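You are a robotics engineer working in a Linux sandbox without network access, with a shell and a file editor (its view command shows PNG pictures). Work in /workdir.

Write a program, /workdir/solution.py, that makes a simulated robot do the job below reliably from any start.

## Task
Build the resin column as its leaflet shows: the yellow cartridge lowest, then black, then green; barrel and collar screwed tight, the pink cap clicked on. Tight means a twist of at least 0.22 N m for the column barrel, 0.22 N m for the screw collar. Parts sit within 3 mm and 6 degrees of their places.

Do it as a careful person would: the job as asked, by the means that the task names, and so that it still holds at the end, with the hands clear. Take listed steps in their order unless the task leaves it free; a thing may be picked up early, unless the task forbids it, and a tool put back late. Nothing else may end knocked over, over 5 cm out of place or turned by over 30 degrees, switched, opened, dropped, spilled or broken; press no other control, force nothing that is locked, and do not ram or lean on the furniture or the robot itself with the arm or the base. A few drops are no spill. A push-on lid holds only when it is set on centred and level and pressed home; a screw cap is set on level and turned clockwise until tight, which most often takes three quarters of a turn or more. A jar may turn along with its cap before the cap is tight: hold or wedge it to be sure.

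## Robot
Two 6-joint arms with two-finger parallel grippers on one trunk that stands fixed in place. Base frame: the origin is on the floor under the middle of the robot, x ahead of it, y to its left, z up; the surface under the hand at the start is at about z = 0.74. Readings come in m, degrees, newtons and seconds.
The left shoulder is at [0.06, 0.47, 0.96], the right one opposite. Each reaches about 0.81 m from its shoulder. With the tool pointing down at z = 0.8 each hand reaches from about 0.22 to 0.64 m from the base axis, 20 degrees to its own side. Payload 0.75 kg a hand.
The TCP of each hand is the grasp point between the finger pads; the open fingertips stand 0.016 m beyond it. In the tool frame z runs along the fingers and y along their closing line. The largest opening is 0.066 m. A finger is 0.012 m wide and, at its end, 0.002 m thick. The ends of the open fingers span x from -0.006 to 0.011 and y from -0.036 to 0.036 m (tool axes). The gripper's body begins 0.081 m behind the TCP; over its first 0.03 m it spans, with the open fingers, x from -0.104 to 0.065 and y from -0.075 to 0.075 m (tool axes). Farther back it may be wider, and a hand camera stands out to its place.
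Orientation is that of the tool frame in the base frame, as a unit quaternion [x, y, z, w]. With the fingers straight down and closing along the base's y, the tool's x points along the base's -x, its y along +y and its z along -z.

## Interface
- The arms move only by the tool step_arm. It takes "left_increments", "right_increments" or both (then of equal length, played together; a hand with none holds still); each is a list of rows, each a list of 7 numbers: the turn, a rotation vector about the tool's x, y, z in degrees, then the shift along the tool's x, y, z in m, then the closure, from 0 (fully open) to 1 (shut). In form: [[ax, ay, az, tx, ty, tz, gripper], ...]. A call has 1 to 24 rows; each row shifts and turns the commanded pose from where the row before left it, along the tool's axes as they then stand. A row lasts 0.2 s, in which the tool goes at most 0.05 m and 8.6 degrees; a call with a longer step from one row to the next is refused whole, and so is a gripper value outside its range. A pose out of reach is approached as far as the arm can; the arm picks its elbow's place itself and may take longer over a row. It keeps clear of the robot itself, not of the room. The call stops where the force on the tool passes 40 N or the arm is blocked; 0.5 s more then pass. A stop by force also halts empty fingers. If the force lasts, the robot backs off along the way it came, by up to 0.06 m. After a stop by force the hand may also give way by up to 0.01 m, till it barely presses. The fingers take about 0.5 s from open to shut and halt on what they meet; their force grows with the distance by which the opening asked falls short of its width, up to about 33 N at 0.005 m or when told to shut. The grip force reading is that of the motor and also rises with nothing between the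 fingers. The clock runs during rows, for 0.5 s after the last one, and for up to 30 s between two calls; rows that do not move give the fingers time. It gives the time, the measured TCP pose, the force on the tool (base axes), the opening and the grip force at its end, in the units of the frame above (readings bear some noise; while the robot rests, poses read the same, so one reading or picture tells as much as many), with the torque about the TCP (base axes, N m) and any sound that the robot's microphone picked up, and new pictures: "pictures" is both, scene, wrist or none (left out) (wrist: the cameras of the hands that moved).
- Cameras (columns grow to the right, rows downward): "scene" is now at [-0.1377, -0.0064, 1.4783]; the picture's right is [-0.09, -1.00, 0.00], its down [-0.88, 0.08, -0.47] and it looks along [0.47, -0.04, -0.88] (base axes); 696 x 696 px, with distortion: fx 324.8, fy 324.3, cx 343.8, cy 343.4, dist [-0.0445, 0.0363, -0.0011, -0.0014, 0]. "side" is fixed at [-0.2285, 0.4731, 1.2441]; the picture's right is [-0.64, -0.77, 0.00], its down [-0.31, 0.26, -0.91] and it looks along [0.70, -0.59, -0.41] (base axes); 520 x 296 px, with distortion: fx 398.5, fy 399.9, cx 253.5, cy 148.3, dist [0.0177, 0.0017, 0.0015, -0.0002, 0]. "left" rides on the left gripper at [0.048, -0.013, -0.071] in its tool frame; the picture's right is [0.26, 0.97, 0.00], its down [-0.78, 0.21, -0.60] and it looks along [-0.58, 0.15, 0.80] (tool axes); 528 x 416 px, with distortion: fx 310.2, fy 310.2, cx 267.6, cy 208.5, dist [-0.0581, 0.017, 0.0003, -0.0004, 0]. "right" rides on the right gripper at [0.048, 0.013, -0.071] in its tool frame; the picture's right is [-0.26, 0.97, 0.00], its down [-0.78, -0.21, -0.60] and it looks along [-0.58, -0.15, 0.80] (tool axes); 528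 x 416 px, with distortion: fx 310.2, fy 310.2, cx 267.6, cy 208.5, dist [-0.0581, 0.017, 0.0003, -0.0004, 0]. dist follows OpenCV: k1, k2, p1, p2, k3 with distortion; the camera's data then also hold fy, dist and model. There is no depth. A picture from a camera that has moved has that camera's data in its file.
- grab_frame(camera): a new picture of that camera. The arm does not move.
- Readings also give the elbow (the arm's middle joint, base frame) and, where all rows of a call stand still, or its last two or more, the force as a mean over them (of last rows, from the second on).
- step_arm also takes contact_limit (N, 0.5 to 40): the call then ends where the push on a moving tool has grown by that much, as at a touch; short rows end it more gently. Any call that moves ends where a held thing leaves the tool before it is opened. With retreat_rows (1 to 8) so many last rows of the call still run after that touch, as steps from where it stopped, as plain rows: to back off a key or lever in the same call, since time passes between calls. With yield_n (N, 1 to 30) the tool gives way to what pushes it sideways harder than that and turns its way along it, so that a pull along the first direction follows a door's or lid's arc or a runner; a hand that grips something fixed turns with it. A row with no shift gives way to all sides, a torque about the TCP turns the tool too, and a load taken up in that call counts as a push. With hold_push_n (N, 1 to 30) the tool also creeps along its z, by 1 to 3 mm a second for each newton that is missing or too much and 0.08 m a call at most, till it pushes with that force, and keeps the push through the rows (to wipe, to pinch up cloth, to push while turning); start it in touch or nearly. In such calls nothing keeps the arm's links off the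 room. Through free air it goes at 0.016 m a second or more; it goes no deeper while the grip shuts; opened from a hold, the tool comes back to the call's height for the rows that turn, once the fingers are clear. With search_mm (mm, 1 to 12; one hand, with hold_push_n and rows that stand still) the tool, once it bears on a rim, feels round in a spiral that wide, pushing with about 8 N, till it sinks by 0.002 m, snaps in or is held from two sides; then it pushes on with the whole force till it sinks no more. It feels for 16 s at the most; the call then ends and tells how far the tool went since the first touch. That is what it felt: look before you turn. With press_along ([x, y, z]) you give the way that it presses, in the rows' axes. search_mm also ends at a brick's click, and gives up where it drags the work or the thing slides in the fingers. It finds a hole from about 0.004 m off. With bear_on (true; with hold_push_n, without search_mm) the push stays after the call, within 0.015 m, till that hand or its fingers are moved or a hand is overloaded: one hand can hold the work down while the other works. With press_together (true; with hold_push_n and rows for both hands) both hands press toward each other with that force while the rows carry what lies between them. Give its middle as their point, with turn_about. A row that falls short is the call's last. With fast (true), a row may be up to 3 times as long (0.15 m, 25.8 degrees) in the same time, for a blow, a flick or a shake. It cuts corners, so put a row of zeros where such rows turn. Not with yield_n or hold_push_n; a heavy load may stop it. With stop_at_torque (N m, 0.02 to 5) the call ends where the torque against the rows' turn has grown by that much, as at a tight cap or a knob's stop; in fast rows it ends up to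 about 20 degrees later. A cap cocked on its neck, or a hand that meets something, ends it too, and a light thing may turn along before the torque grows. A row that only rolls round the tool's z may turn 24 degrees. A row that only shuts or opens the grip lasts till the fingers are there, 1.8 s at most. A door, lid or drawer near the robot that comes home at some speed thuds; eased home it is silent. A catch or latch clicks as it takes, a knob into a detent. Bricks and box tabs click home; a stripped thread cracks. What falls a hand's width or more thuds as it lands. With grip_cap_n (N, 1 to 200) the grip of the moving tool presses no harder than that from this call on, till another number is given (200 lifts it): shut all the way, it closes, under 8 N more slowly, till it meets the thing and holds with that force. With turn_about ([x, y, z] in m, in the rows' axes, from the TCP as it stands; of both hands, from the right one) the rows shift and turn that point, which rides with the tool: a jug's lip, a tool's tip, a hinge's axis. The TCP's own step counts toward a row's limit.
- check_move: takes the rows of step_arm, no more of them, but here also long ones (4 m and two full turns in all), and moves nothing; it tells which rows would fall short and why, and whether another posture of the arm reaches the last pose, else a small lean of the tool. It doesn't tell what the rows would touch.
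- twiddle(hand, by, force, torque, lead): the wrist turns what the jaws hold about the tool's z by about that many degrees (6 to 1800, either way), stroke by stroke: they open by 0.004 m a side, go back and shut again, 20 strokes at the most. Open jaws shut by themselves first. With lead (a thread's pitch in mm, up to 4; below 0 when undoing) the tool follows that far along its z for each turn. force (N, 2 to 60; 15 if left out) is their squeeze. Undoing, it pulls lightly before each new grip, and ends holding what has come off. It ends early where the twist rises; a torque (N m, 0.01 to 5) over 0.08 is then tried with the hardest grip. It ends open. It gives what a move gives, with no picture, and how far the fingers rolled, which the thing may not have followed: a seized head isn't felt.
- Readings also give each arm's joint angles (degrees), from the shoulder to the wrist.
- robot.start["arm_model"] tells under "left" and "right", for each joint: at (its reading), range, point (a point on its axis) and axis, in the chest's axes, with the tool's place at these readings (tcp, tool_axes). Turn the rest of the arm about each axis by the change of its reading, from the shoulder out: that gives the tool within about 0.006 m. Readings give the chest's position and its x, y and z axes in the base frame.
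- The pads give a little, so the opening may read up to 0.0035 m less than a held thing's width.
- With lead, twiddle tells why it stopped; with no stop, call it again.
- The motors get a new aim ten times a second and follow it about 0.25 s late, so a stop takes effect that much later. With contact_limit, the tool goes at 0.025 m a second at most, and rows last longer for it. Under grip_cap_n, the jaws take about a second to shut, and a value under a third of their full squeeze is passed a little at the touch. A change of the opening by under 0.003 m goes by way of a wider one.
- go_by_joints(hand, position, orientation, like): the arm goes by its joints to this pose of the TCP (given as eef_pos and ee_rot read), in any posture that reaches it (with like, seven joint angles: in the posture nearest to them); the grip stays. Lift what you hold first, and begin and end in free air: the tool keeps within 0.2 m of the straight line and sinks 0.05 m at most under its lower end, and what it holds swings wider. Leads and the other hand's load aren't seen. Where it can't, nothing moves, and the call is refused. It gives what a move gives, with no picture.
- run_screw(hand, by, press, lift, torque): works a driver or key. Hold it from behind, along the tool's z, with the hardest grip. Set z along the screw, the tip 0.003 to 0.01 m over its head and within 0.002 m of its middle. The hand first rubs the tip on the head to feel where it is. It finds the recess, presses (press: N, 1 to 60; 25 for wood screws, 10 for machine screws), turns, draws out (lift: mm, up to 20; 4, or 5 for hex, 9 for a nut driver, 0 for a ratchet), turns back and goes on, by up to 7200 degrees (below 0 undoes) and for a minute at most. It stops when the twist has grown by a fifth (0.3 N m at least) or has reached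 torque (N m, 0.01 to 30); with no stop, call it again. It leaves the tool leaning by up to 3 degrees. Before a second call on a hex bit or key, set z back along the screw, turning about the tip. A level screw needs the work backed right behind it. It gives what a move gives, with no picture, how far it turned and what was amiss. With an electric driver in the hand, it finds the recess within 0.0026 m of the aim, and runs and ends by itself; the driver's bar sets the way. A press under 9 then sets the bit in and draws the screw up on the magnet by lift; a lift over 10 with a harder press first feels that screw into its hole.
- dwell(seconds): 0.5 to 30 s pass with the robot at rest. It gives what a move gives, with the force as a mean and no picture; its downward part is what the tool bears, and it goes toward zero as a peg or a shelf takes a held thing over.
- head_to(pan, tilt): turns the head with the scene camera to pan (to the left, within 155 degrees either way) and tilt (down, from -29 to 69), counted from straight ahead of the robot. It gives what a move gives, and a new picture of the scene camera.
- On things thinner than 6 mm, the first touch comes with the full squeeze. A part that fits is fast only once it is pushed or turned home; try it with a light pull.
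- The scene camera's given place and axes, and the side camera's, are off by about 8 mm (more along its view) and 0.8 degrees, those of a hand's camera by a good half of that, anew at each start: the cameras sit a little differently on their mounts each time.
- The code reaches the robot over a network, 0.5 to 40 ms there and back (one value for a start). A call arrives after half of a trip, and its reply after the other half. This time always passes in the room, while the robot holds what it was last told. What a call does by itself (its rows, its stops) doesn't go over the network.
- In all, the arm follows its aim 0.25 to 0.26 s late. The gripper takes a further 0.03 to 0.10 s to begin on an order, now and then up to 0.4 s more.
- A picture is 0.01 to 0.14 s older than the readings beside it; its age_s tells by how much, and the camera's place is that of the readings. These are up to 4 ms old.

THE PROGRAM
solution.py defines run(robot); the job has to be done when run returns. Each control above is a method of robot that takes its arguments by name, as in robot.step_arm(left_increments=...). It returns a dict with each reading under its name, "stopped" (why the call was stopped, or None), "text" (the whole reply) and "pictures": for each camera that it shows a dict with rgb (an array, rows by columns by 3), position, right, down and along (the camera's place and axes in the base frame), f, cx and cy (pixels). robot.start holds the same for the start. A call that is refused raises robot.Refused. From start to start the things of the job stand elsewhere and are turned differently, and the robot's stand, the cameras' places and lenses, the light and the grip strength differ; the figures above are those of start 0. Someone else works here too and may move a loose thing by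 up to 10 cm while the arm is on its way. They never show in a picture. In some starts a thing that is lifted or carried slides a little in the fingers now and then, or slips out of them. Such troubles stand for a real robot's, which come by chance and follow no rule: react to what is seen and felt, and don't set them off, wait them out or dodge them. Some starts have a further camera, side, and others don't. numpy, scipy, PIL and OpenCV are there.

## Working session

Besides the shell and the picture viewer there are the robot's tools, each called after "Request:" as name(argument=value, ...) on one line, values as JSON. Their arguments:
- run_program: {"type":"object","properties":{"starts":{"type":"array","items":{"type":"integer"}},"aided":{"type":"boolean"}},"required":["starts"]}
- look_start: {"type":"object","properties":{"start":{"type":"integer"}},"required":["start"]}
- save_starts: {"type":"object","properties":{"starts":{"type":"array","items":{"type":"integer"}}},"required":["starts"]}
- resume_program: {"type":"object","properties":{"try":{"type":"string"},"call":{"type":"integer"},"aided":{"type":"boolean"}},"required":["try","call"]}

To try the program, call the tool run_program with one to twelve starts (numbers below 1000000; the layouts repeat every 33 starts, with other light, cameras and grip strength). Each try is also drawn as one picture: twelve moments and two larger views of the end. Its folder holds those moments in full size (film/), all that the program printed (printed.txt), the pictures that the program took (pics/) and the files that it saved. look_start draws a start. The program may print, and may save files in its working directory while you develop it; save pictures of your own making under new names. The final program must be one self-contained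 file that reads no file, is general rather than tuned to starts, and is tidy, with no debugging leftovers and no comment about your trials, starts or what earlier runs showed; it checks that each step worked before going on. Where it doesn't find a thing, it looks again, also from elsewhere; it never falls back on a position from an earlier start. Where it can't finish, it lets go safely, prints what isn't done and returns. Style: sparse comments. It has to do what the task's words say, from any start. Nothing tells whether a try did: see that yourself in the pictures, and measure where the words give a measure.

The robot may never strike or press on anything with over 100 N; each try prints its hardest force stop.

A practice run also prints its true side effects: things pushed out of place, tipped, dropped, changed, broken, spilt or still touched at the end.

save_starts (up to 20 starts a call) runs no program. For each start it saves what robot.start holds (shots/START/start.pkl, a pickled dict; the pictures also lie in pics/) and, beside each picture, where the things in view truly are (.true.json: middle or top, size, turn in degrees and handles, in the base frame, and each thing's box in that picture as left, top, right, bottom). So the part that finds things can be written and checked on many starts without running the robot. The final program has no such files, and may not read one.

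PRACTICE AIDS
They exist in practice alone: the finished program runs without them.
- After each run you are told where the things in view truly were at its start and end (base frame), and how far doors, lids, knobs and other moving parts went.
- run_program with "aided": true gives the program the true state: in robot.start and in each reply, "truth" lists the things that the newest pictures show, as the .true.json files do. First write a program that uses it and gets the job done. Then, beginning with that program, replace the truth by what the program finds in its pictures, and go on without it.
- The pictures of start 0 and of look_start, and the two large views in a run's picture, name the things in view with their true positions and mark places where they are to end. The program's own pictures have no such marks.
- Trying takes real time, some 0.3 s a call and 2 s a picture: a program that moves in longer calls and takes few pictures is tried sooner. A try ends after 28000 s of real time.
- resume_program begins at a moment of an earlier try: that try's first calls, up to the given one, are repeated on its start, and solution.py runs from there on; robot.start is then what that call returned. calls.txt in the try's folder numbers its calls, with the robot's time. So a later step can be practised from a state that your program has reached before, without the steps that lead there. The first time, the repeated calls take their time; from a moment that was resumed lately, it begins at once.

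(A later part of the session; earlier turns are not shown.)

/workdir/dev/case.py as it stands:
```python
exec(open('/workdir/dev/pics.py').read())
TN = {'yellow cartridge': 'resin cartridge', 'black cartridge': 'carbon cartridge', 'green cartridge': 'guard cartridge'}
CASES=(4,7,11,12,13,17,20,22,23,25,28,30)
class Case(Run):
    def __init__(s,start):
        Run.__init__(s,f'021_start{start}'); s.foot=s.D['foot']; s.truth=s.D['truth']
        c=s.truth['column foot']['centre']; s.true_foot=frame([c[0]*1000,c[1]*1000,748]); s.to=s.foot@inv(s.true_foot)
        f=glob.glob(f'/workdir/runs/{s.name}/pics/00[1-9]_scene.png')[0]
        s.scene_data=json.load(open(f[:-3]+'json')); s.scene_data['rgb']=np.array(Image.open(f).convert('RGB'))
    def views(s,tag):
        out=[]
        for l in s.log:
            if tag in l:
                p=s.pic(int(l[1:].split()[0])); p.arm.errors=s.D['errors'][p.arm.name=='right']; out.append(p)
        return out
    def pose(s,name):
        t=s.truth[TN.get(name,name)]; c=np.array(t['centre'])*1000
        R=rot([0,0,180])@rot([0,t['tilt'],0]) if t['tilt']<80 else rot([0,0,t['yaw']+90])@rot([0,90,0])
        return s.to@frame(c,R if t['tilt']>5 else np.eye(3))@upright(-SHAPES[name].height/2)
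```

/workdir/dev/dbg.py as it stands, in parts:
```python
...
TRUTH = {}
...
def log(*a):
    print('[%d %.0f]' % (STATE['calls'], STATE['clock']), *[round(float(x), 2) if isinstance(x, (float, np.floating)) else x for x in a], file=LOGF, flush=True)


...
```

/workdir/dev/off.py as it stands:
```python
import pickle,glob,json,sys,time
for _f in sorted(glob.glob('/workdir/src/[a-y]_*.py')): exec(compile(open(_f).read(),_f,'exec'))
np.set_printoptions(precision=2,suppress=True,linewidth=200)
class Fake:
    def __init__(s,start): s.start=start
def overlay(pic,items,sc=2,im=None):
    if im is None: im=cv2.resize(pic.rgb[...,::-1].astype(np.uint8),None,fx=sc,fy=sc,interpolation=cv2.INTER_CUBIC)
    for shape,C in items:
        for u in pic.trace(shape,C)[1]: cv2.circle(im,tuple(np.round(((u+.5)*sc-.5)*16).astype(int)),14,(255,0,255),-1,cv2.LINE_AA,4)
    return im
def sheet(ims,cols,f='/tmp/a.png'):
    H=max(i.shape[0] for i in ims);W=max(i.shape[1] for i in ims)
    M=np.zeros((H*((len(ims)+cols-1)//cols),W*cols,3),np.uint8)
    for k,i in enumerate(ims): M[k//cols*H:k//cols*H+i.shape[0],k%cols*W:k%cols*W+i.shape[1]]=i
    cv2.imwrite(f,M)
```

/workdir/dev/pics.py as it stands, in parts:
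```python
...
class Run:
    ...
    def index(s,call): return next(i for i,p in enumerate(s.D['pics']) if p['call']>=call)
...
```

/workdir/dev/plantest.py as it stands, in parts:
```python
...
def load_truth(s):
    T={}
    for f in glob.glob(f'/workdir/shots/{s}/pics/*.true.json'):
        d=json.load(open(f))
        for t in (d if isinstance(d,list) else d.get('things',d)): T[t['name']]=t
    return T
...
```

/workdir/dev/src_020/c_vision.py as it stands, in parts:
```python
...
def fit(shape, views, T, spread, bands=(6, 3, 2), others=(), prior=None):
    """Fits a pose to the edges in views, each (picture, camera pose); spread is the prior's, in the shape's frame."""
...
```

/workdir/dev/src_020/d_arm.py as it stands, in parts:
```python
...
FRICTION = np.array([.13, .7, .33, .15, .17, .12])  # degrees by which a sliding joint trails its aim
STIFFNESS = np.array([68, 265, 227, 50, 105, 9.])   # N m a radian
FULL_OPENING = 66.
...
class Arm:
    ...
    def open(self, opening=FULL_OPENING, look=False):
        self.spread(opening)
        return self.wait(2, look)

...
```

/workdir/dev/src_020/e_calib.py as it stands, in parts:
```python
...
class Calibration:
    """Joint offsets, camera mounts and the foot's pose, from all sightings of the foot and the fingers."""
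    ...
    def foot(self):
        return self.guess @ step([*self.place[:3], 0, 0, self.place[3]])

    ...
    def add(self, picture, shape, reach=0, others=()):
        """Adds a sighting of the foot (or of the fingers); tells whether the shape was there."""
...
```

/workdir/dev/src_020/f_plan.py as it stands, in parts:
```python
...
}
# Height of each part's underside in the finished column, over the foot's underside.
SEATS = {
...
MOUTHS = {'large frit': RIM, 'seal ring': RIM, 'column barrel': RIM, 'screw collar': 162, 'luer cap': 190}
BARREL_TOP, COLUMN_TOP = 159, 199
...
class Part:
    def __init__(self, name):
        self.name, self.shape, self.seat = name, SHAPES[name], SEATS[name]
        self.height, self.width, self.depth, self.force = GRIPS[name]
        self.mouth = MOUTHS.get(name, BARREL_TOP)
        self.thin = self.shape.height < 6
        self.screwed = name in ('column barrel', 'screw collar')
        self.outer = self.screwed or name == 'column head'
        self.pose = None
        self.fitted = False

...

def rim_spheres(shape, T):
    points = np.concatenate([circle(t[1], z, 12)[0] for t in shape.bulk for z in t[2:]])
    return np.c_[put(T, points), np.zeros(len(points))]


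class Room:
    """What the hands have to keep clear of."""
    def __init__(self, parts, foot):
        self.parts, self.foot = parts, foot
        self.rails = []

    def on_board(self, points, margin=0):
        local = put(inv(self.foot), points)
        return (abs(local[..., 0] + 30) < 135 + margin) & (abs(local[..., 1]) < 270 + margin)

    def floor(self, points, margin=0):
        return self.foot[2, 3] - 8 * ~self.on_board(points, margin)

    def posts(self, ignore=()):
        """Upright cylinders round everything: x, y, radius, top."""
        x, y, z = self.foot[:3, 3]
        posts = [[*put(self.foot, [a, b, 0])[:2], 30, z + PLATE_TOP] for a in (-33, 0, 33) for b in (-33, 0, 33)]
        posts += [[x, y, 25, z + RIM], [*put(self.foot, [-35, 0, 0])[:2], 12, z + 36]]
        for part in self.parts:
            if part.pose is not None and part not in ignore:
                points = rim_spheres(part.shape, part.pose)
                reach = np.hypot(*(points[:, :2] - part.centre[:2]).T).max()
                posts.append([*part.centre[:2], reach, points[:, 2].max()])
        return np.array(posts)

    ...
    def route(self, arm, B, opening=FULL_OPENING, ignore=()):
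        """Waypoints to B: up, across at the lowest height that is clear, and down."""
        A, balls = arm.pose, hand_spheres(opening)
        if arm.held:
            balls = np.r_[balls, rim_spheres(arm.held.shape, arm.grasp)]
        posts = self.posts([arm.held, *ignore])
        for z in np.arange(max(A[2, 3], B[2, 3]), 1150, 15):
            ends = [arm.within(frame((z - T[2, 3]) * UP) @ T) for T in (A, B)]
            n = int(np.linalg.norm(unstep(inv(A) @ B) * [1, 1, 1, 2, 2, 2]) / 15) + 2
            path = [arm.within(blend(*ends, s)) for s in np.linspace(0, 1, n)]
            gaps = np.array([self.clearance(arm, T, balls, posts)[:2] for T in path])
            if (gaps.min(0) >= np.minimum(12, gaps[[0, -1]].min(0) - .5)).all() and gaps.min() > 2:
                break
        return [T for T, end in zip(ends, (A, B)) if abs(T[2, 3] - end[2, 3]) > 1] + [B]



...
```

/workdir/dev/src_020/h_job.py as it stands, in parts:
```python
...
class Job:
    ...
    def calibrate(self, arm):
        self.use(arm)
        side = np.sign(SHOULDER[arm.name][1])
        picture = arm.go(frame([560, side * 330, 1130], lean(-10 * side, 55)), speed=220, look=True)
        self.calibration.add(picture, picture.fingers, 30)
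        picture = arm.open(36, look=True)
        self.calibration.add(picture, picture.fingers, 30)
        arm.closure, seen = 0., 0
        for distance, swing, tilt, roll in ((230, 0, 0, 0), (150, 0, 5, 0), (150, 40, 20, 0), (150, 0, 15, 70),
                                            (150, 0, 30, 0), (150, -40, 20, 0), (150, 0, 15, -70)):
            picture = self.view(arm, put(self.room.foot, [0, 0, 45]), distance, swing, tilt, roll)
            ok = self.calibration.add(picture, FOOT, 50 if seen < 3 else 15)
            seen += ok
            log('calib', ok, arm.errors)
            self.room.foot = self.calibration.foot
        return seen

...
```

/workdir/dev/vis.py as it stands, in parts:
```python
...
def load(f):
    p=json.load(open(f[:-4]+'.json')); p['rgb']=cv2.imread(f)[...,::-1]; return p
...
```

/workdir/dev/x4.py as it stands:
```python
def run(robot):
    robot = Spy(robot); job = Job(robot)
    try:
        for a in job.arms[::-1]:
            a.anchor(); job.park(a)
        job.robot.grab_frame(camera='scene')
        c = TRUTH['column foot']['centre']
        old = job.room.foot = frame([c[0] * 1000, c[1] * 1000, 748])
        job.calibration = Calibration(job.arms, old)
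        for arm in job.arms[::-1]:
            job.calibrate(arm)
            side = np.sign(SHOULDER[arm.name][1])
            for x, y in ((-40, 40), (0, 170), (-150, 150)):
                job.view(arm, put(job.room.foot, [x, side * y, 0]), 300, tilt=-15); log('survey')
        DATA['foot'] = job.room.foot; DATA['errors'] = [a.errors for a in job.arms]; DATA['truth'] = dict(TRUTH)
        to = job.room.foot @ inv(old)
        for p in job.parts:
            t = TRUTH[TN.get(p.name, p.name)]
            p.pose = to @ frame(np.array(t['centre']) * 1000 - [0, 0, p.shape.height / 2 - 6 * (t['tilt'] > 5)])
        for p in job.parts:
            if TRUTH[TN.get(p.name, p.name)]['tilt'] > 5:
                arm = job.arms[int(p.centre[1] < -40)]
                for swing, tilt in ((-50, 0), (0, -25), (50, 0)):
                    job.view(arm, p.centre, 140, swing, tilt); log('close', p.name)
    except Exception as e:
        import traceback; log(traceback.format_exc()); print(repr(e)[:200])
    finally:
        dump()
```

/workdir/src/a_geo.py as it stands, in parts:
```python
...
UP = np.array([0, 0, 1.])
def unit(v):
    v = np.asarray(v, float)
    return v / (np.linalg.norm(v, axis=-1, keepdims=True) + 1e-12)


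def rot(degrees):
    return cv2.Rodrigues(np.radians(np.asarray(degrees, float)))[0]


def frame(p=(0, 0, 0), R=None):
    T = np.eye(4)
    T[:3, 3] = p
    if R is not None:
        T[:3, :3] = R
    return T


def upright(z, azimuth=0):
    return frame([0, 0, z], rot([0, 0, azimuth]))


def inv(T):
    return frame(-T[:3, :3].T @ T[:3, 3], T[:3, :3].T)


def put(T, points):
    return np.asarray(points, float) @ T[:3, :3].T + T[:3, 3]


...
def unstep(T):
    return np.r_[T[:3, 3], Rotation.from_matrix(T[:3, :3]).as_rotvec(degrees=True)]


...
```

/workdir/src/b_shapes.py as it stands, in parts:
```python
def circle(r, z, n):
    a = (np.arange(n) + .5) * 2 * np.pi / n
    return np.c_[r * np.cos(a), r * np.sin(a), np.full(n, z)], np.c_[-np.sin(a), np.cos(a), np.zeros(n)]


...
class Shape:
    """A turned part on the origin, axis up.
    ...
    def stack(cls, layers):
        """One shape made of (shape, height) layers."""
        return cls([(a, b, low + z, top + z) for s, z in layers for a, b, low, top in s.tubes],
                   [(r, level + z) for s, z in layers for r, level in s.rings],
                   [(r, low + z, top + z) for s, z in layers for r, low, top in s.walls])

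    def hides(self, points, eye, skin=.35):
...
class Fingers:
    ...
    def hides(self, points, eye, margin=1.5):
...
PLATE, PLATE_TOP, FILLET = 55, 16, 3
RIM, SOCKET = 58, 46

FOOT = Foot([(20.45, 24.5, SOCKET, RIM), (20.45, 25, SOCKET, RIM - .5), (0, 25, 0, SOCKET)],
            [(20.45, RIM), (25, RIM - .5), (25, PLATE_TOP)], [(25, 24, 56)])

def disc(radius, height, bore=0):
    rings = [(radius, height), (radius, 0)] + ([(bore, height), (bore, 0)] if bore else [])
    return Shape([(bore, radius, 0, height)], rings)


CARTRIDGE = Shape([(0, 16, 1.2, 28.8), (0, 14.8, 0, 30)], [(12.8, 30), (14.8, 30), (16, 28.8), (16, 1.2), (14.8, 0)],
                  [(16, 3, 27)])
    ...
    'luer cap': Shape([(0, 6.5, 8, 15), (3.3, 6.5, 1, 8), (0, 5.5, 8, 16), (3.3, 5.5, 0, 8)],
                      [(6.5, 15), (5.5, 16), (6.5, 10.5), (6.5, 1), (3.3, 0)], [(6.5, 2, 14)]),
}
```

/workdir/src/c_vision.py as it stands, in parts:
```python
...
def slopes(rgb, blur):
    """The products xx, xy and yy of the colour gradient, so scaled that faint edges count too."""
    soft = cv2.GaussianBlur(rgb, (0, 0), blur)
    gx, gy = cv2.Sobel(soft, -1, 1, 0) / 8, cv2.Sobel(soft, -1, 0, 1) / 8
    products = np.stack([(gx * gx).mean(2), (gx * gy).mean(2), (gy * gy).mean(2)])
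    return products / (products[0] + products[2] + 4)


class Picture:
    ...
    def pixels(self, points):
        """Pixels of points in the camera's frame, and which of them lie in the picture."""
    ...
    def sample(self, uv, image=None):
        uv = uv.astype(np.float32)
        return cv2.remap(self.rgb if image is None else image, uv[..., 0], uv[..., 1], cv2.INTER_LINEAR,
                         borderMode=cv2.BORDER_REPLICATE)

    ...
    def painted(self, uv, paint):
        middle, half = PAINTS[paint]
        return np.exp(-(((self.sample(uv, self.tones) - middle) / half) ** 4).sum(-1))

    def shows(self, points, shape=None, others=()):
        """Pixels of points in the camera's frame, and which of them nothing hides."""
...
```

View /tmp/a.png

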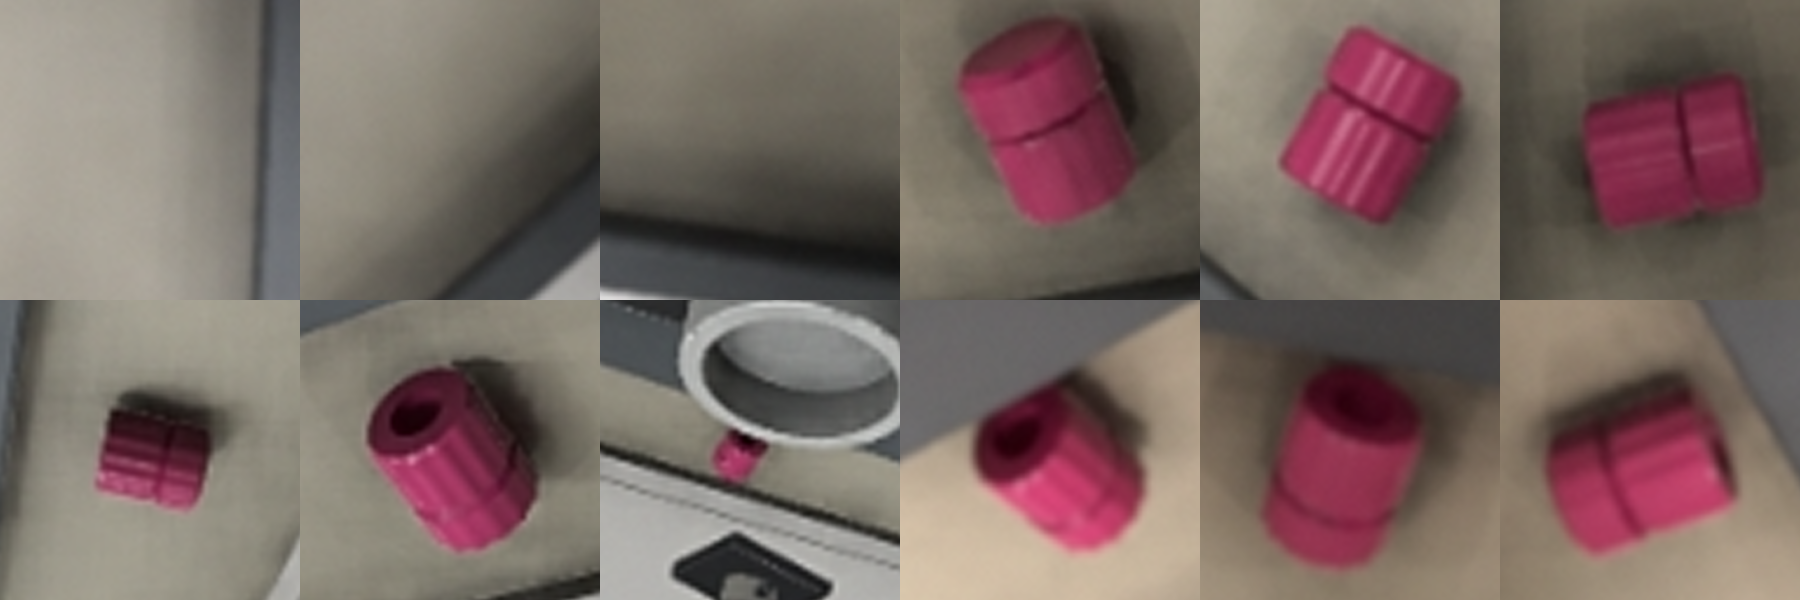

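```bash
cd /workdir && python - <<'E'
s=open('src/b_shapes.py').read()
s=s.replace("[(6.5, 15), (5.5, 16), (6.5, 10.5), (6.5, 1), (3.3, 0)]","[(6.5, 15), (6.5, 11), (6.5, 10), (6.5, .5), (3.3, 0)]")
open('src/b_shapes.py','w').write(s)
s=open('src/f_plan.py').read()
s=s.replace('''def rim_spheres(shape, T):
    points = np.concatenate([circle(t[1], z, 12)[0] for t in shape.bulk for z in t[2:]])
    return np.c_[put(T, points), np.zeros(len(points))]


''','')
s=s.replace("points = rim_spheres(part.shape, part.pose)","points = put(part.pose, part.shape.rims)")
s=s.replace("balls = np.r_[balls, rim_spheres(arm.held.shape, arm.grasp)]","balls = np.r_[balls, np.pad(put(arm.grasp, arm.held.shape.rims), ((0, 0), (0, 1)))]")
s=s.replace('''        self.parts, self.foot = parts, foot
        self.rails = []
''','''        self.parts = parts
        self.foot = self.board = foot
        self.rails = []
''')
s=s.replace("local = put(inv(self.foot), points)","local = put(inv(self.board), points)")
s=s.replace("return self.foot[2, 3] - 8 * ~self.on_board(points, margin)","return self.board[2, 3] - 8 * ~self.on_board(points, margin)")
s=s.replace('''        self.mouth = MOUTHS.get(name, BARREL_TOP)
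''','''        self.mouth = MOUTHS.get(name, BARREL_TOP)
        self.paint = COLOURS[name]
''')
s=s.replace('''# Height of each part's underside in the finished''','''COLOURS = {
    'large frit': 'cream', 'seal ring': 'red', 'column barrel': 'white', 'yellow cartridge': 'yellow',
    'black cartridge': 'black', 'green cartridge': 'green', 'small frit': 'cream', 'column head': 'white',
    'screw collar': 'blue', 'luer cap': 'pink',
}
# Height of each part's underside in the finished''')
open('src/f_plan.py','w').write(s)
E
cat > src/g_look.py <<'E'


CELL = 2.5
Match = namedtuple('Match', 'score pose')


def plane(T, xs, ys):
    return put(T, np.stack(np.meshgrid(np.arange(*xs, CELL), np.arange(*ys, CELL), [0], indexing='ij'), -1)[:, :, 0])


def stencil(reach):
    k = np.arange(-int(reach / CELL) - 2, int(reach / CELL) + 3) * CELL
    return np.meshgrid(k, k, indexing='ij')


def average(image, weights):
    return cv2.filter2D(image.astype(np.float32), -1, (weights / weights.sum()).astype(np.float32))


def ring_votes(rgb, radius):
    a, b = stencil(radius)
    r = np.hypot(a, b) + 1e-6
    ring = np.exp(-((r - radius) / CELL) ** 2)
    kernels = np.array([(b / r) ** 2 - .3, 2 * a * b / r ** 2, (a / r) ** 2 - .3]) * ring / ring.sum()
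    return sum(cv2.filter2D(s, -1, k.astype(np.float32)) for s, k in zip(slopes(rgb, .7), kernels))


def peaks(score, grid, count):
    score, spots = score.copy(), []
    for _ in range(count):
        spots.append(grid[np.unravel_index(score.argmax(), score.shape)])
        score[np.linalg.norm(grid[..., :2] - spots[-1][:2], axis=-1) < 20] = -1
    return spots


def find_foot(picture):
    """The foot in a picture of the whole table: a dark square with a bright ring over it, on a grey board."""
    grid = plane(frame([0, 0, TABLE + 8]), (250, 850), (-500, 500))
    light = [np.log(picture.sample(picture.pixels(put(inv(picture.pose), grid + z * UP))[0]).mean(2) + 6)
             for z in (PLATE_TOP, RIM)]
    a, b = stencil(1.5 * PLATE + 15)
    r = np.hypot(a, b)
    ring = average(light[1], abs(r - 22) < 3) - average(light[1], abs(r - 31) < 3)
    best = Match(0, None)
    for yaw in range(-40, 46, 5):
        u, v = np.tensordot(rot([0, 0, -yaw])[:2, :2], [a, b], 1)
        steps = [average(light[0], (abs(s - PLATE - 11) < 4) & (abs(t) < 45)) -
                 average(light[0], (abs(s - PLATE + 8) < 4) & (abs(t) < 45)) for s, t in ((-u, v), (v, u), (-v, u))]
        score = np.minimum(np.min(steps, 0), ring) + .2 * np.mean(steps, 0).clip(0, .6)
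        if score.max() > best.score:
            best = Match(score.max(), frame(peaks(score, grid, 1)[0], rot([0, 0, yaw])))
    return best


def board_grey(pictures, board):
    grid, samples = plane(board, (-150, 90), (-250, 250))[::4, ::4].reshape(-1, 3), []
    for picture in pictures:
        uv, ok = picture.shows(put(inv(picture.pose), grid))
        samples.append(picture.sample(uv[None])[0, ok])
    return np.median(np.concatenate(samples), 0)


def likeness(part, T, views, others):
    """How well the colours of the part at T match the pictures, from 0 to 1."""
    points, normals = part.shape.skin
    lid = (points[:, 2] == part.shape.height) & (part.shape is CARTRIDGE)
    sums = np.zeros((2, 2))
    for picture in views:
        C = inv(picture.pose) @ T
        eye = inv(C)[:3, 3]
        uv, ok = picture.shows(put(C, points), others=others)
        ok &= ((unit(eye - points) * normals).sum(1) > .25) & ~part.shape.hides(points + .1 * normals, eye, 0)
        match = np.where(lid, picture.painted(uv[None], 'white')[0], picture.painted(uv[None], part.paint)[0])
        sums += [[match[ok & kind].sum(), (ok & kind).sum()] for kind in (~lid, lid)]
    return ((sums[:, 0] + [.5, 4]) / (sums[:, 1] + [3, 4])).prod()


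class Finder:
    """Finds loose parts in pictures of the hand cameras."""

    def __init__(self, room):
        self.room = room

    def others(self, part, point):
        near = [(p.shape, p.pose) for p in self.room.parts
                if p is not part and p.pose is not None and not p.thin and np.linalg.norm(p.centre - point) < 150]
        return [(PEDESTAL, self.room.foot)] + near

    def candidates(self, part, views):
        """Places where the part's colour or its top edge shows."""
        grid = plane(self.room.board, (-260, 170), (-330, 330))
        grid[..., 2] = self.room.floor(grid) + 5 * part.thin
        radius, height = part.shape.rings[0]
        r, size = np.hypot(*stencil(radius + 20)), part.shape.radius
        votes, weights = np.zeros((2, 2, *grid.shape[:2]))
        for picture, (k, z) in product(views, enumerate((min(height / 2, 15), height))):
            uv, ok = picture.shows(put(inv(picture.pose), grid + z * UP), others=[(PEDESTAL, self.room.foot)])
            weight = average(ok, r < size + 3) ** 2
            if k:
                vote = ring_votes(picture.sample(uv), radius)
            else:
                paint = picture.painted(uv, part.paint) * ok
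                vote = average(paint, r < size) - average(paint, abs(r - size - 10) < 4)
            votes[k] += weight * vote
            weights[k] += weight
        taken = self.room.posts([part])
        free = (np.linalg.norm(grid[..., None, :2] - taken[:, :2], axis=-1) > taken[:, 2]).all(-1)
        return [peaks(score * free, grid, 3) for score in votes / (weights + .7)]

    def rested(self, part, point, R):
        T = frame(point, R) @ upright(-part.shape.height / 2)
        return frame((self.room.floor(point) - put(T, part.shape.rims)[:, 2].min()) * UP) @ T

    def match(self, part, views, T, bands=(8, 5, 3, 2), sway=15):
        others = self.others(part, T[:3, 3])
        T, agreement = fit(part.shape, [(p, p.pose) for p in views], T, [6, 6, 6, sway, sway, .01], bands, others)
        lowest = put(T, part.shape.rims)[:, 2].min() - self.room.board[2, 3]
        plausible = -14 < lowest < 8 + 8 * part.thin
        return Match(agreement * likeness(part, T, views, others) * plausible, T)

    def seeing(self, views, point):
        probes = point + circle(15, 15, 8)[0]
        return [p for p in views if p.shows(put(inv(p.pose), probes))[1].sum() >= 4][-5:]

    def standing(self, part, views, point):
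        views = self.seeing(views, point)
        return max((self.match(part, views, frame(lift * UP) @ self.rested(part, point, np.eye(3)), sway=.1)
                    for lift in [0, 10][:1 + part.thin]), key=lambda m: m.score)

    def any_way(self, part, views, point):
        views = self.seeing(views, point)
        axes = [(0, 0), (0, 180), *product(range(0, 360, 45), (25, 60, 120)), *product(range(0, 360, 30), [90])]
        rough = [self.match(part, views[-3:], self.rested(part, point, rot([0, 0, yaw]) @ rot([0, tilt, 0])), [6])
                 for yaw, tilt in axes]
        rough.sort(key=lambda m: -m.score)
        return max((self.match(part, views, m.pose, (5, 3, 2)) for m in rough[:6]), key=lambda m: m.score)
E
python - <<'E'
s=open('/workdir/src/b_shapes.py').read()
s=s.replace('''RIM, SOCKET = 58, 46
''','''RIM, SOCKET = 58, 46
TABLE = 740
''')
s=s.replace('''

def disc(''','''PEDESTAL = Shape([*FOOT.tubes, (0, PLATE + 4, 0, PLATE_TOP)], FOOT.rings)


def disc(''',1)
open('/workdir/src/b_shapes.py','w').write(s)
E
cat > /tmp/v.py <<'E'
exec(open('/workdir/dev/case.py').read())
exec(open('/workdir/dev/plantest.py').read().split('if __name__')[0].split('\n',1)[1])
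for st in CASES:
    c=Case(st); t=time.time(); m=find_foot(Picture(c.scene_data)); print(st,round(m.score,2),unstep(inv(c.true_foot)@m.pose),round(time.time()-t,1))
for s in range(33):
    T=load_truth(s); st=pickle.load(open(f'/workdir/shots/{s}/start.pkl','rb'))
    m=find_foot(Picture(st['pictures']['scene'])); print('shot',s,round(m.score,2),(m.pose[:2,3]-np.array(T['column foot']['centre'][:2])*1000), round(unstep(m.pose)[5]),T['column foot']['yaw'])
E
python /tmp/v.py
```

```text
4 0.51 [-17.5   2.5   0.    0.    0.   -5. ] 1.2
7 0.56 [ 5.  -2.5  0.   0.   0.  -5. ] 1.2
11 0.58 [-5.  0.  0.  0.  0. -5.] 1.2
12 0.52 [-12.5  -7.5   0.    0.    0.    0. ] 1.1
13 0.55 [-30.   17.5   0.    0.    0.   -5. ] 1.2
17 0.49 [-32.5 -10.    0.    0.    0.   -5. ] 1.1
20 0.44 [12.5 17.5  0.   0.   0.  -5. ] 1.1
22 0.54 [-35.  -5.   0.   0.   0.  -5.] 0.8
23 0.56 [ -7.5 -10.    0.    0.    0.   -5. ] 0.7
25 0.56 [-25.    7.5   0.    0.    0.   -5. ] 0.7
28 0.5 [-12.5   0.    0.    0.    0.    5. ] 1.3
30 0.54 [-2.5 -7.5  0.   0.   0.  -5. ] 1.1
shot 0 0.54 [ 377.5 -415. ] 45 -90.0
shot 1 0.49 [-20. -15.] -5 -90.0
shot 2 0.53 [ 0. -5.] -5 -90.0
shot 3 0.57 [-10.   0.] -5 -90.0
shot 4 0.53 [-20.   5.] -5 -90.0
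shot 5 0.45 [-7.5 -2.5] 5 -90.0
shot 6 0.54 [-20.  -5.] 5 -90.0
shot 7 0.55 [ 5.  -2.5] -5 -90.0
shot 8 0.55 [-30.   0.] -5 -90.0
shot 9 0.51 [-12.5 -10. ] -5 -90.0
shot 10 0.49 [-12.5   0. ] -5 -90.0
shot 11 0.45 [ 280.  -287.5] -35 -90.0
shot 12 0.6 [  17.5 -620. ] -5 -90.0
shot 13 0.54 [-30.   17.5] -5 -90.0
shot 14 0.46 [-2.5 -2.5] -5 -90.0
shot 15 0.51 [-22.5 -15. ] -5 -90.0
shot 16 0.47 [-17.5  12.5] -5 -90.0
shot 17 0.46 [-35. -10.] -5 -90.0
shot 18 0.52 [-20. -10.] -5 -90.0
shot 19 0.51 [-15.   27.5] -5 -90.0
shot 20 0.51 [ 377.5 -455. ] 45 -90.0
shot 21 0.52 [-17.5   0. ] -5 -90.0
shot 22 0.54 [-37.5  -5. ] -5 -90.0
shot 23 0.54 [-7.5 -7.5] -5 -90.0
shot 24 0.53 [-2.5 25. ] 5 -90.0
shot 25 0.56 [-25.    7.5] -5 -90.0
shot 26 0.47 [-15.   -7.5] 5 -90.0
shot 27 0.47 [-20.   -2.5] -5 -90.0
shot 28 0.5 [-12.5   0. ] 5 -90.0
shot 29 0.56 [-20.  10.] -5 -90.0
shot 30 0.5 [-2.5 -7.5] -5 -90.0
shot 31 0.62 [ 327.5 -470. ] -40 -90.0
shot 32 0.55 [-12.5  -2.5] -5 -90.0
```

```bash
cd /workdir && python - <<'E'
s=open('src/g_look.py').read()
a=s.index('def find_foot'); b=s.index('def board_grey')
s=s[:a]+'''def find_foot(picture, around, reach):
    """The foot within reach of a point: a dark square with a bright ring over it."""
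    grid = plane(frame(around), (-reach - 100, reach + 100), (-reach - 100, reach + 100))
    plate, rim = (np.log(picture.sample(picture.pixels(put(inv(picture.pose), grid + z * UP))[0]).mean(2) + 6)
                  for z in (PLATE_TOP, RIM))
    r = np.hypot(*stencil(95))
    dark = average(plate, abs(r - 85) < 8) - average(plate, abs(r - 46) < 6)
    bright = average(rim, abs(r - 22) < 3) - average(rim, abs(r - 31) < 3)
    inside = picture.shows(put(inv(picture.pose), grid + RIM * UP))[1] & (np.linalg.norm(grid - around, axis=-1) < reach)
    best = Match(0, None)
    for spot, yaw in product(peaks((bright + dark.clip(None, .3)) * inside, grid, 4), range(-36, 46, 12)):
        T, agreement = fit(FOOT, [(picture, picture.pose)], frame(spot, rot([0, 0, yaw])), [8, 8, 2, .1, .1, 8], (5, 3, 2))
        best = max(best, Match(agreement, T), key=lambda m: m.score)
    return best


'''+s[b:]
open('src/g_look.py','w').write(s)
E
cat > /tmp/v.py <<'E'
exec(open('/workdir/dev/case.py').read())
exec(open('/workdir/dev/plantest.py').read().split('if __name__')[0].split('\n',1)[1])
for st in CASES:
    c=Case(st); t=time.time(); m=find_foot(Picture(c.scene_data),np.array([520,0,748.]),330); print(st,round(m.score,2),unstep(inv(c.true_foot)@m.pose),round(time.time()-t,1),end=' ')
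    p=c.views('calib')[0]; p.arm.errors=np.zeros(12); p.mount=p.arm.mount;t=time.time()
    m=find_foot(p,m.pose[:3,3],90); print(round(m.score,2),unstep(inv(c.true_foot)@m.pose),round(time.time()-t,1))
for s in range(33):
    T=load_truth(s); st=pickle.load(open(f'/workdir/shots/{s}/start.pkl','rb'))
    m=find_foot(Picture(st['pictures']['scene']),np.array([520,0,748.]),330); print('shot',s,round(m.score,2),(m.pose[:2,3]-np.array(T['column foot']['centre'][:2])*1000), round(unstep(m.pose)[5]),end='; ')
E
python /tmp/v.py
```

```text
4 0.89 [-1.97  2.58 -0.32  0.01 -0.    0.71] 0.4 0.77 [-7.27 -3.36  0.59 -0.01  0.04 -2.37] 0.4
7 0.89 [25.81 -0.73  0.36  0.01 -0.01  0.93] 0.4 0.82 [ 0.1  11.93  4.01  0.06 -0.06  0.79] 0.4
11 0.86 [12.02 -1.47 -0.22  0.   -0.    0.13] 0.4 0.55 [ 1.47 -5.78 -0.3  -0.02 -0.   11.88] 0.3
12 0.93 [ 6.91 -7.13  0.1   0.   -0.   -0.34] 0.3 0.9 [10.2   8.45 -1.82 -0.   -0.05 -0.4 ] 0.3
13 0.92 [-13.48  17.72  -0.47  -0.     0.     0.56] 0.4 0.87 [-7.58 -0.19  0.55 -0.05 -0.05  5.23] 0.4
17 0.83 [-18.8   -6.41  -0.58  -0.    -0.     0.2 ] 0.4 0.53 [ 0.1   8.31 -2.14 -0.02 -0.03 19.77] 0.4
20 0.85 [26.9  15.72  0.21  0.01 -0.01 -0.15] 0.4 0.7 [ -0.38 -13.29  -5.13  -0.05   0.01   1.32] 0.4
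22 0.88 [-18.29  -3.97  -0.84  -0.     0.01   0.57] 0.4 0.81 [-1.5   6.18  7.3   0.07 -0.   -2.63] 0.3
23 0.85 [ 9.22 -6.48 -0.42 -0.   -0.01  0.3 ] 0.4 0.55 [ 1.36 18.62  2.8   0.01 -0.   -4.65] 0.4
25 0.87 [-6.41 10.86 -0.75 -0.    0.    0.35] 0.4 0.9 [-2.43 -3.08  0.01 -0.02  0.03  0.03] 0.4
28 0.84 [ 3.9   1.09 -0.73  0.   -0.01  0.03] 0.5 0.76 [-0.81  0.22 -0.96 -0.05 -0.02  6.87] 0.4
30 0.95 [14.2  -6.14  0.02  0.01 -0.01 -0.56] 0.5 0.57 [-11.22  -3.1    0.2    0.03   0.04 -12.5 ] 0.4
shot 0 0.91 [-9.61 10.62] 0; shot 1 0.84 [ -4.76 -15.49] -1; shot 2 0.88 [17.9  -2.76] 0; shot 3 0.88 [ 7.92 -0.16] 0; shot 4 0.86 [-2.58  2.72] 0; shot 5 0.86 [11.27 -2.34] -1; shot 6 0.87 [-1.6  -6.87] 0; shot 7 0.88 [25.67 -0.79] 1; shot 8 0.85 [-12.64   1.58] 0; shot 9 0.94 [ 6.1  -5.56] 0; shot 10 0.88 [5.34 0.41] 0; shot 11 0.66 [220.65 128.95] -37; shot 12 0.82 [ 7.01 -6.8 ] 0; shot 13 0.91 [-13.52  17.75] 1; shot 14 0.85 [12.81 -2.25] 0; shot 15 0.86 [ -3.81 -14.68] -1; shot 16 0.81 [-1.98 10.9 ] -1; shot 17 0.83 [-18.87  -6.35] -1; shot 18 0.9 [-2.46 -9.92] -1; shot 19 0.85 [ 1.89 26.15] 0; shot 20 0.84 [26.24 15.83] -1; shot 21 0.83 [ 2.65 -0.33] 0; shot 22 0.88 [-18.12  -3.97] -1; shot 23 0.85 [ 9.22 -6.5 ] 0; shot 24 0.89 [14.07 22.3 ] 1; shot 25 0.87 [-6.46 10.86] 0; shot 26 0.9 [ 4.48 -8.73] 0; shot 27 0.85 [-4.17 -6.24] -1; shot 28 0.84 [3.83 1.04] 0; shot 29 0.88 [-0.3  11.53] 0; shot 30 0.95 [14.2  -6.06] -1; shot 31 0.86 [9.95 6.36] 0; shot 32 0.89 [ 5.4  -5.01] -1; 
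```

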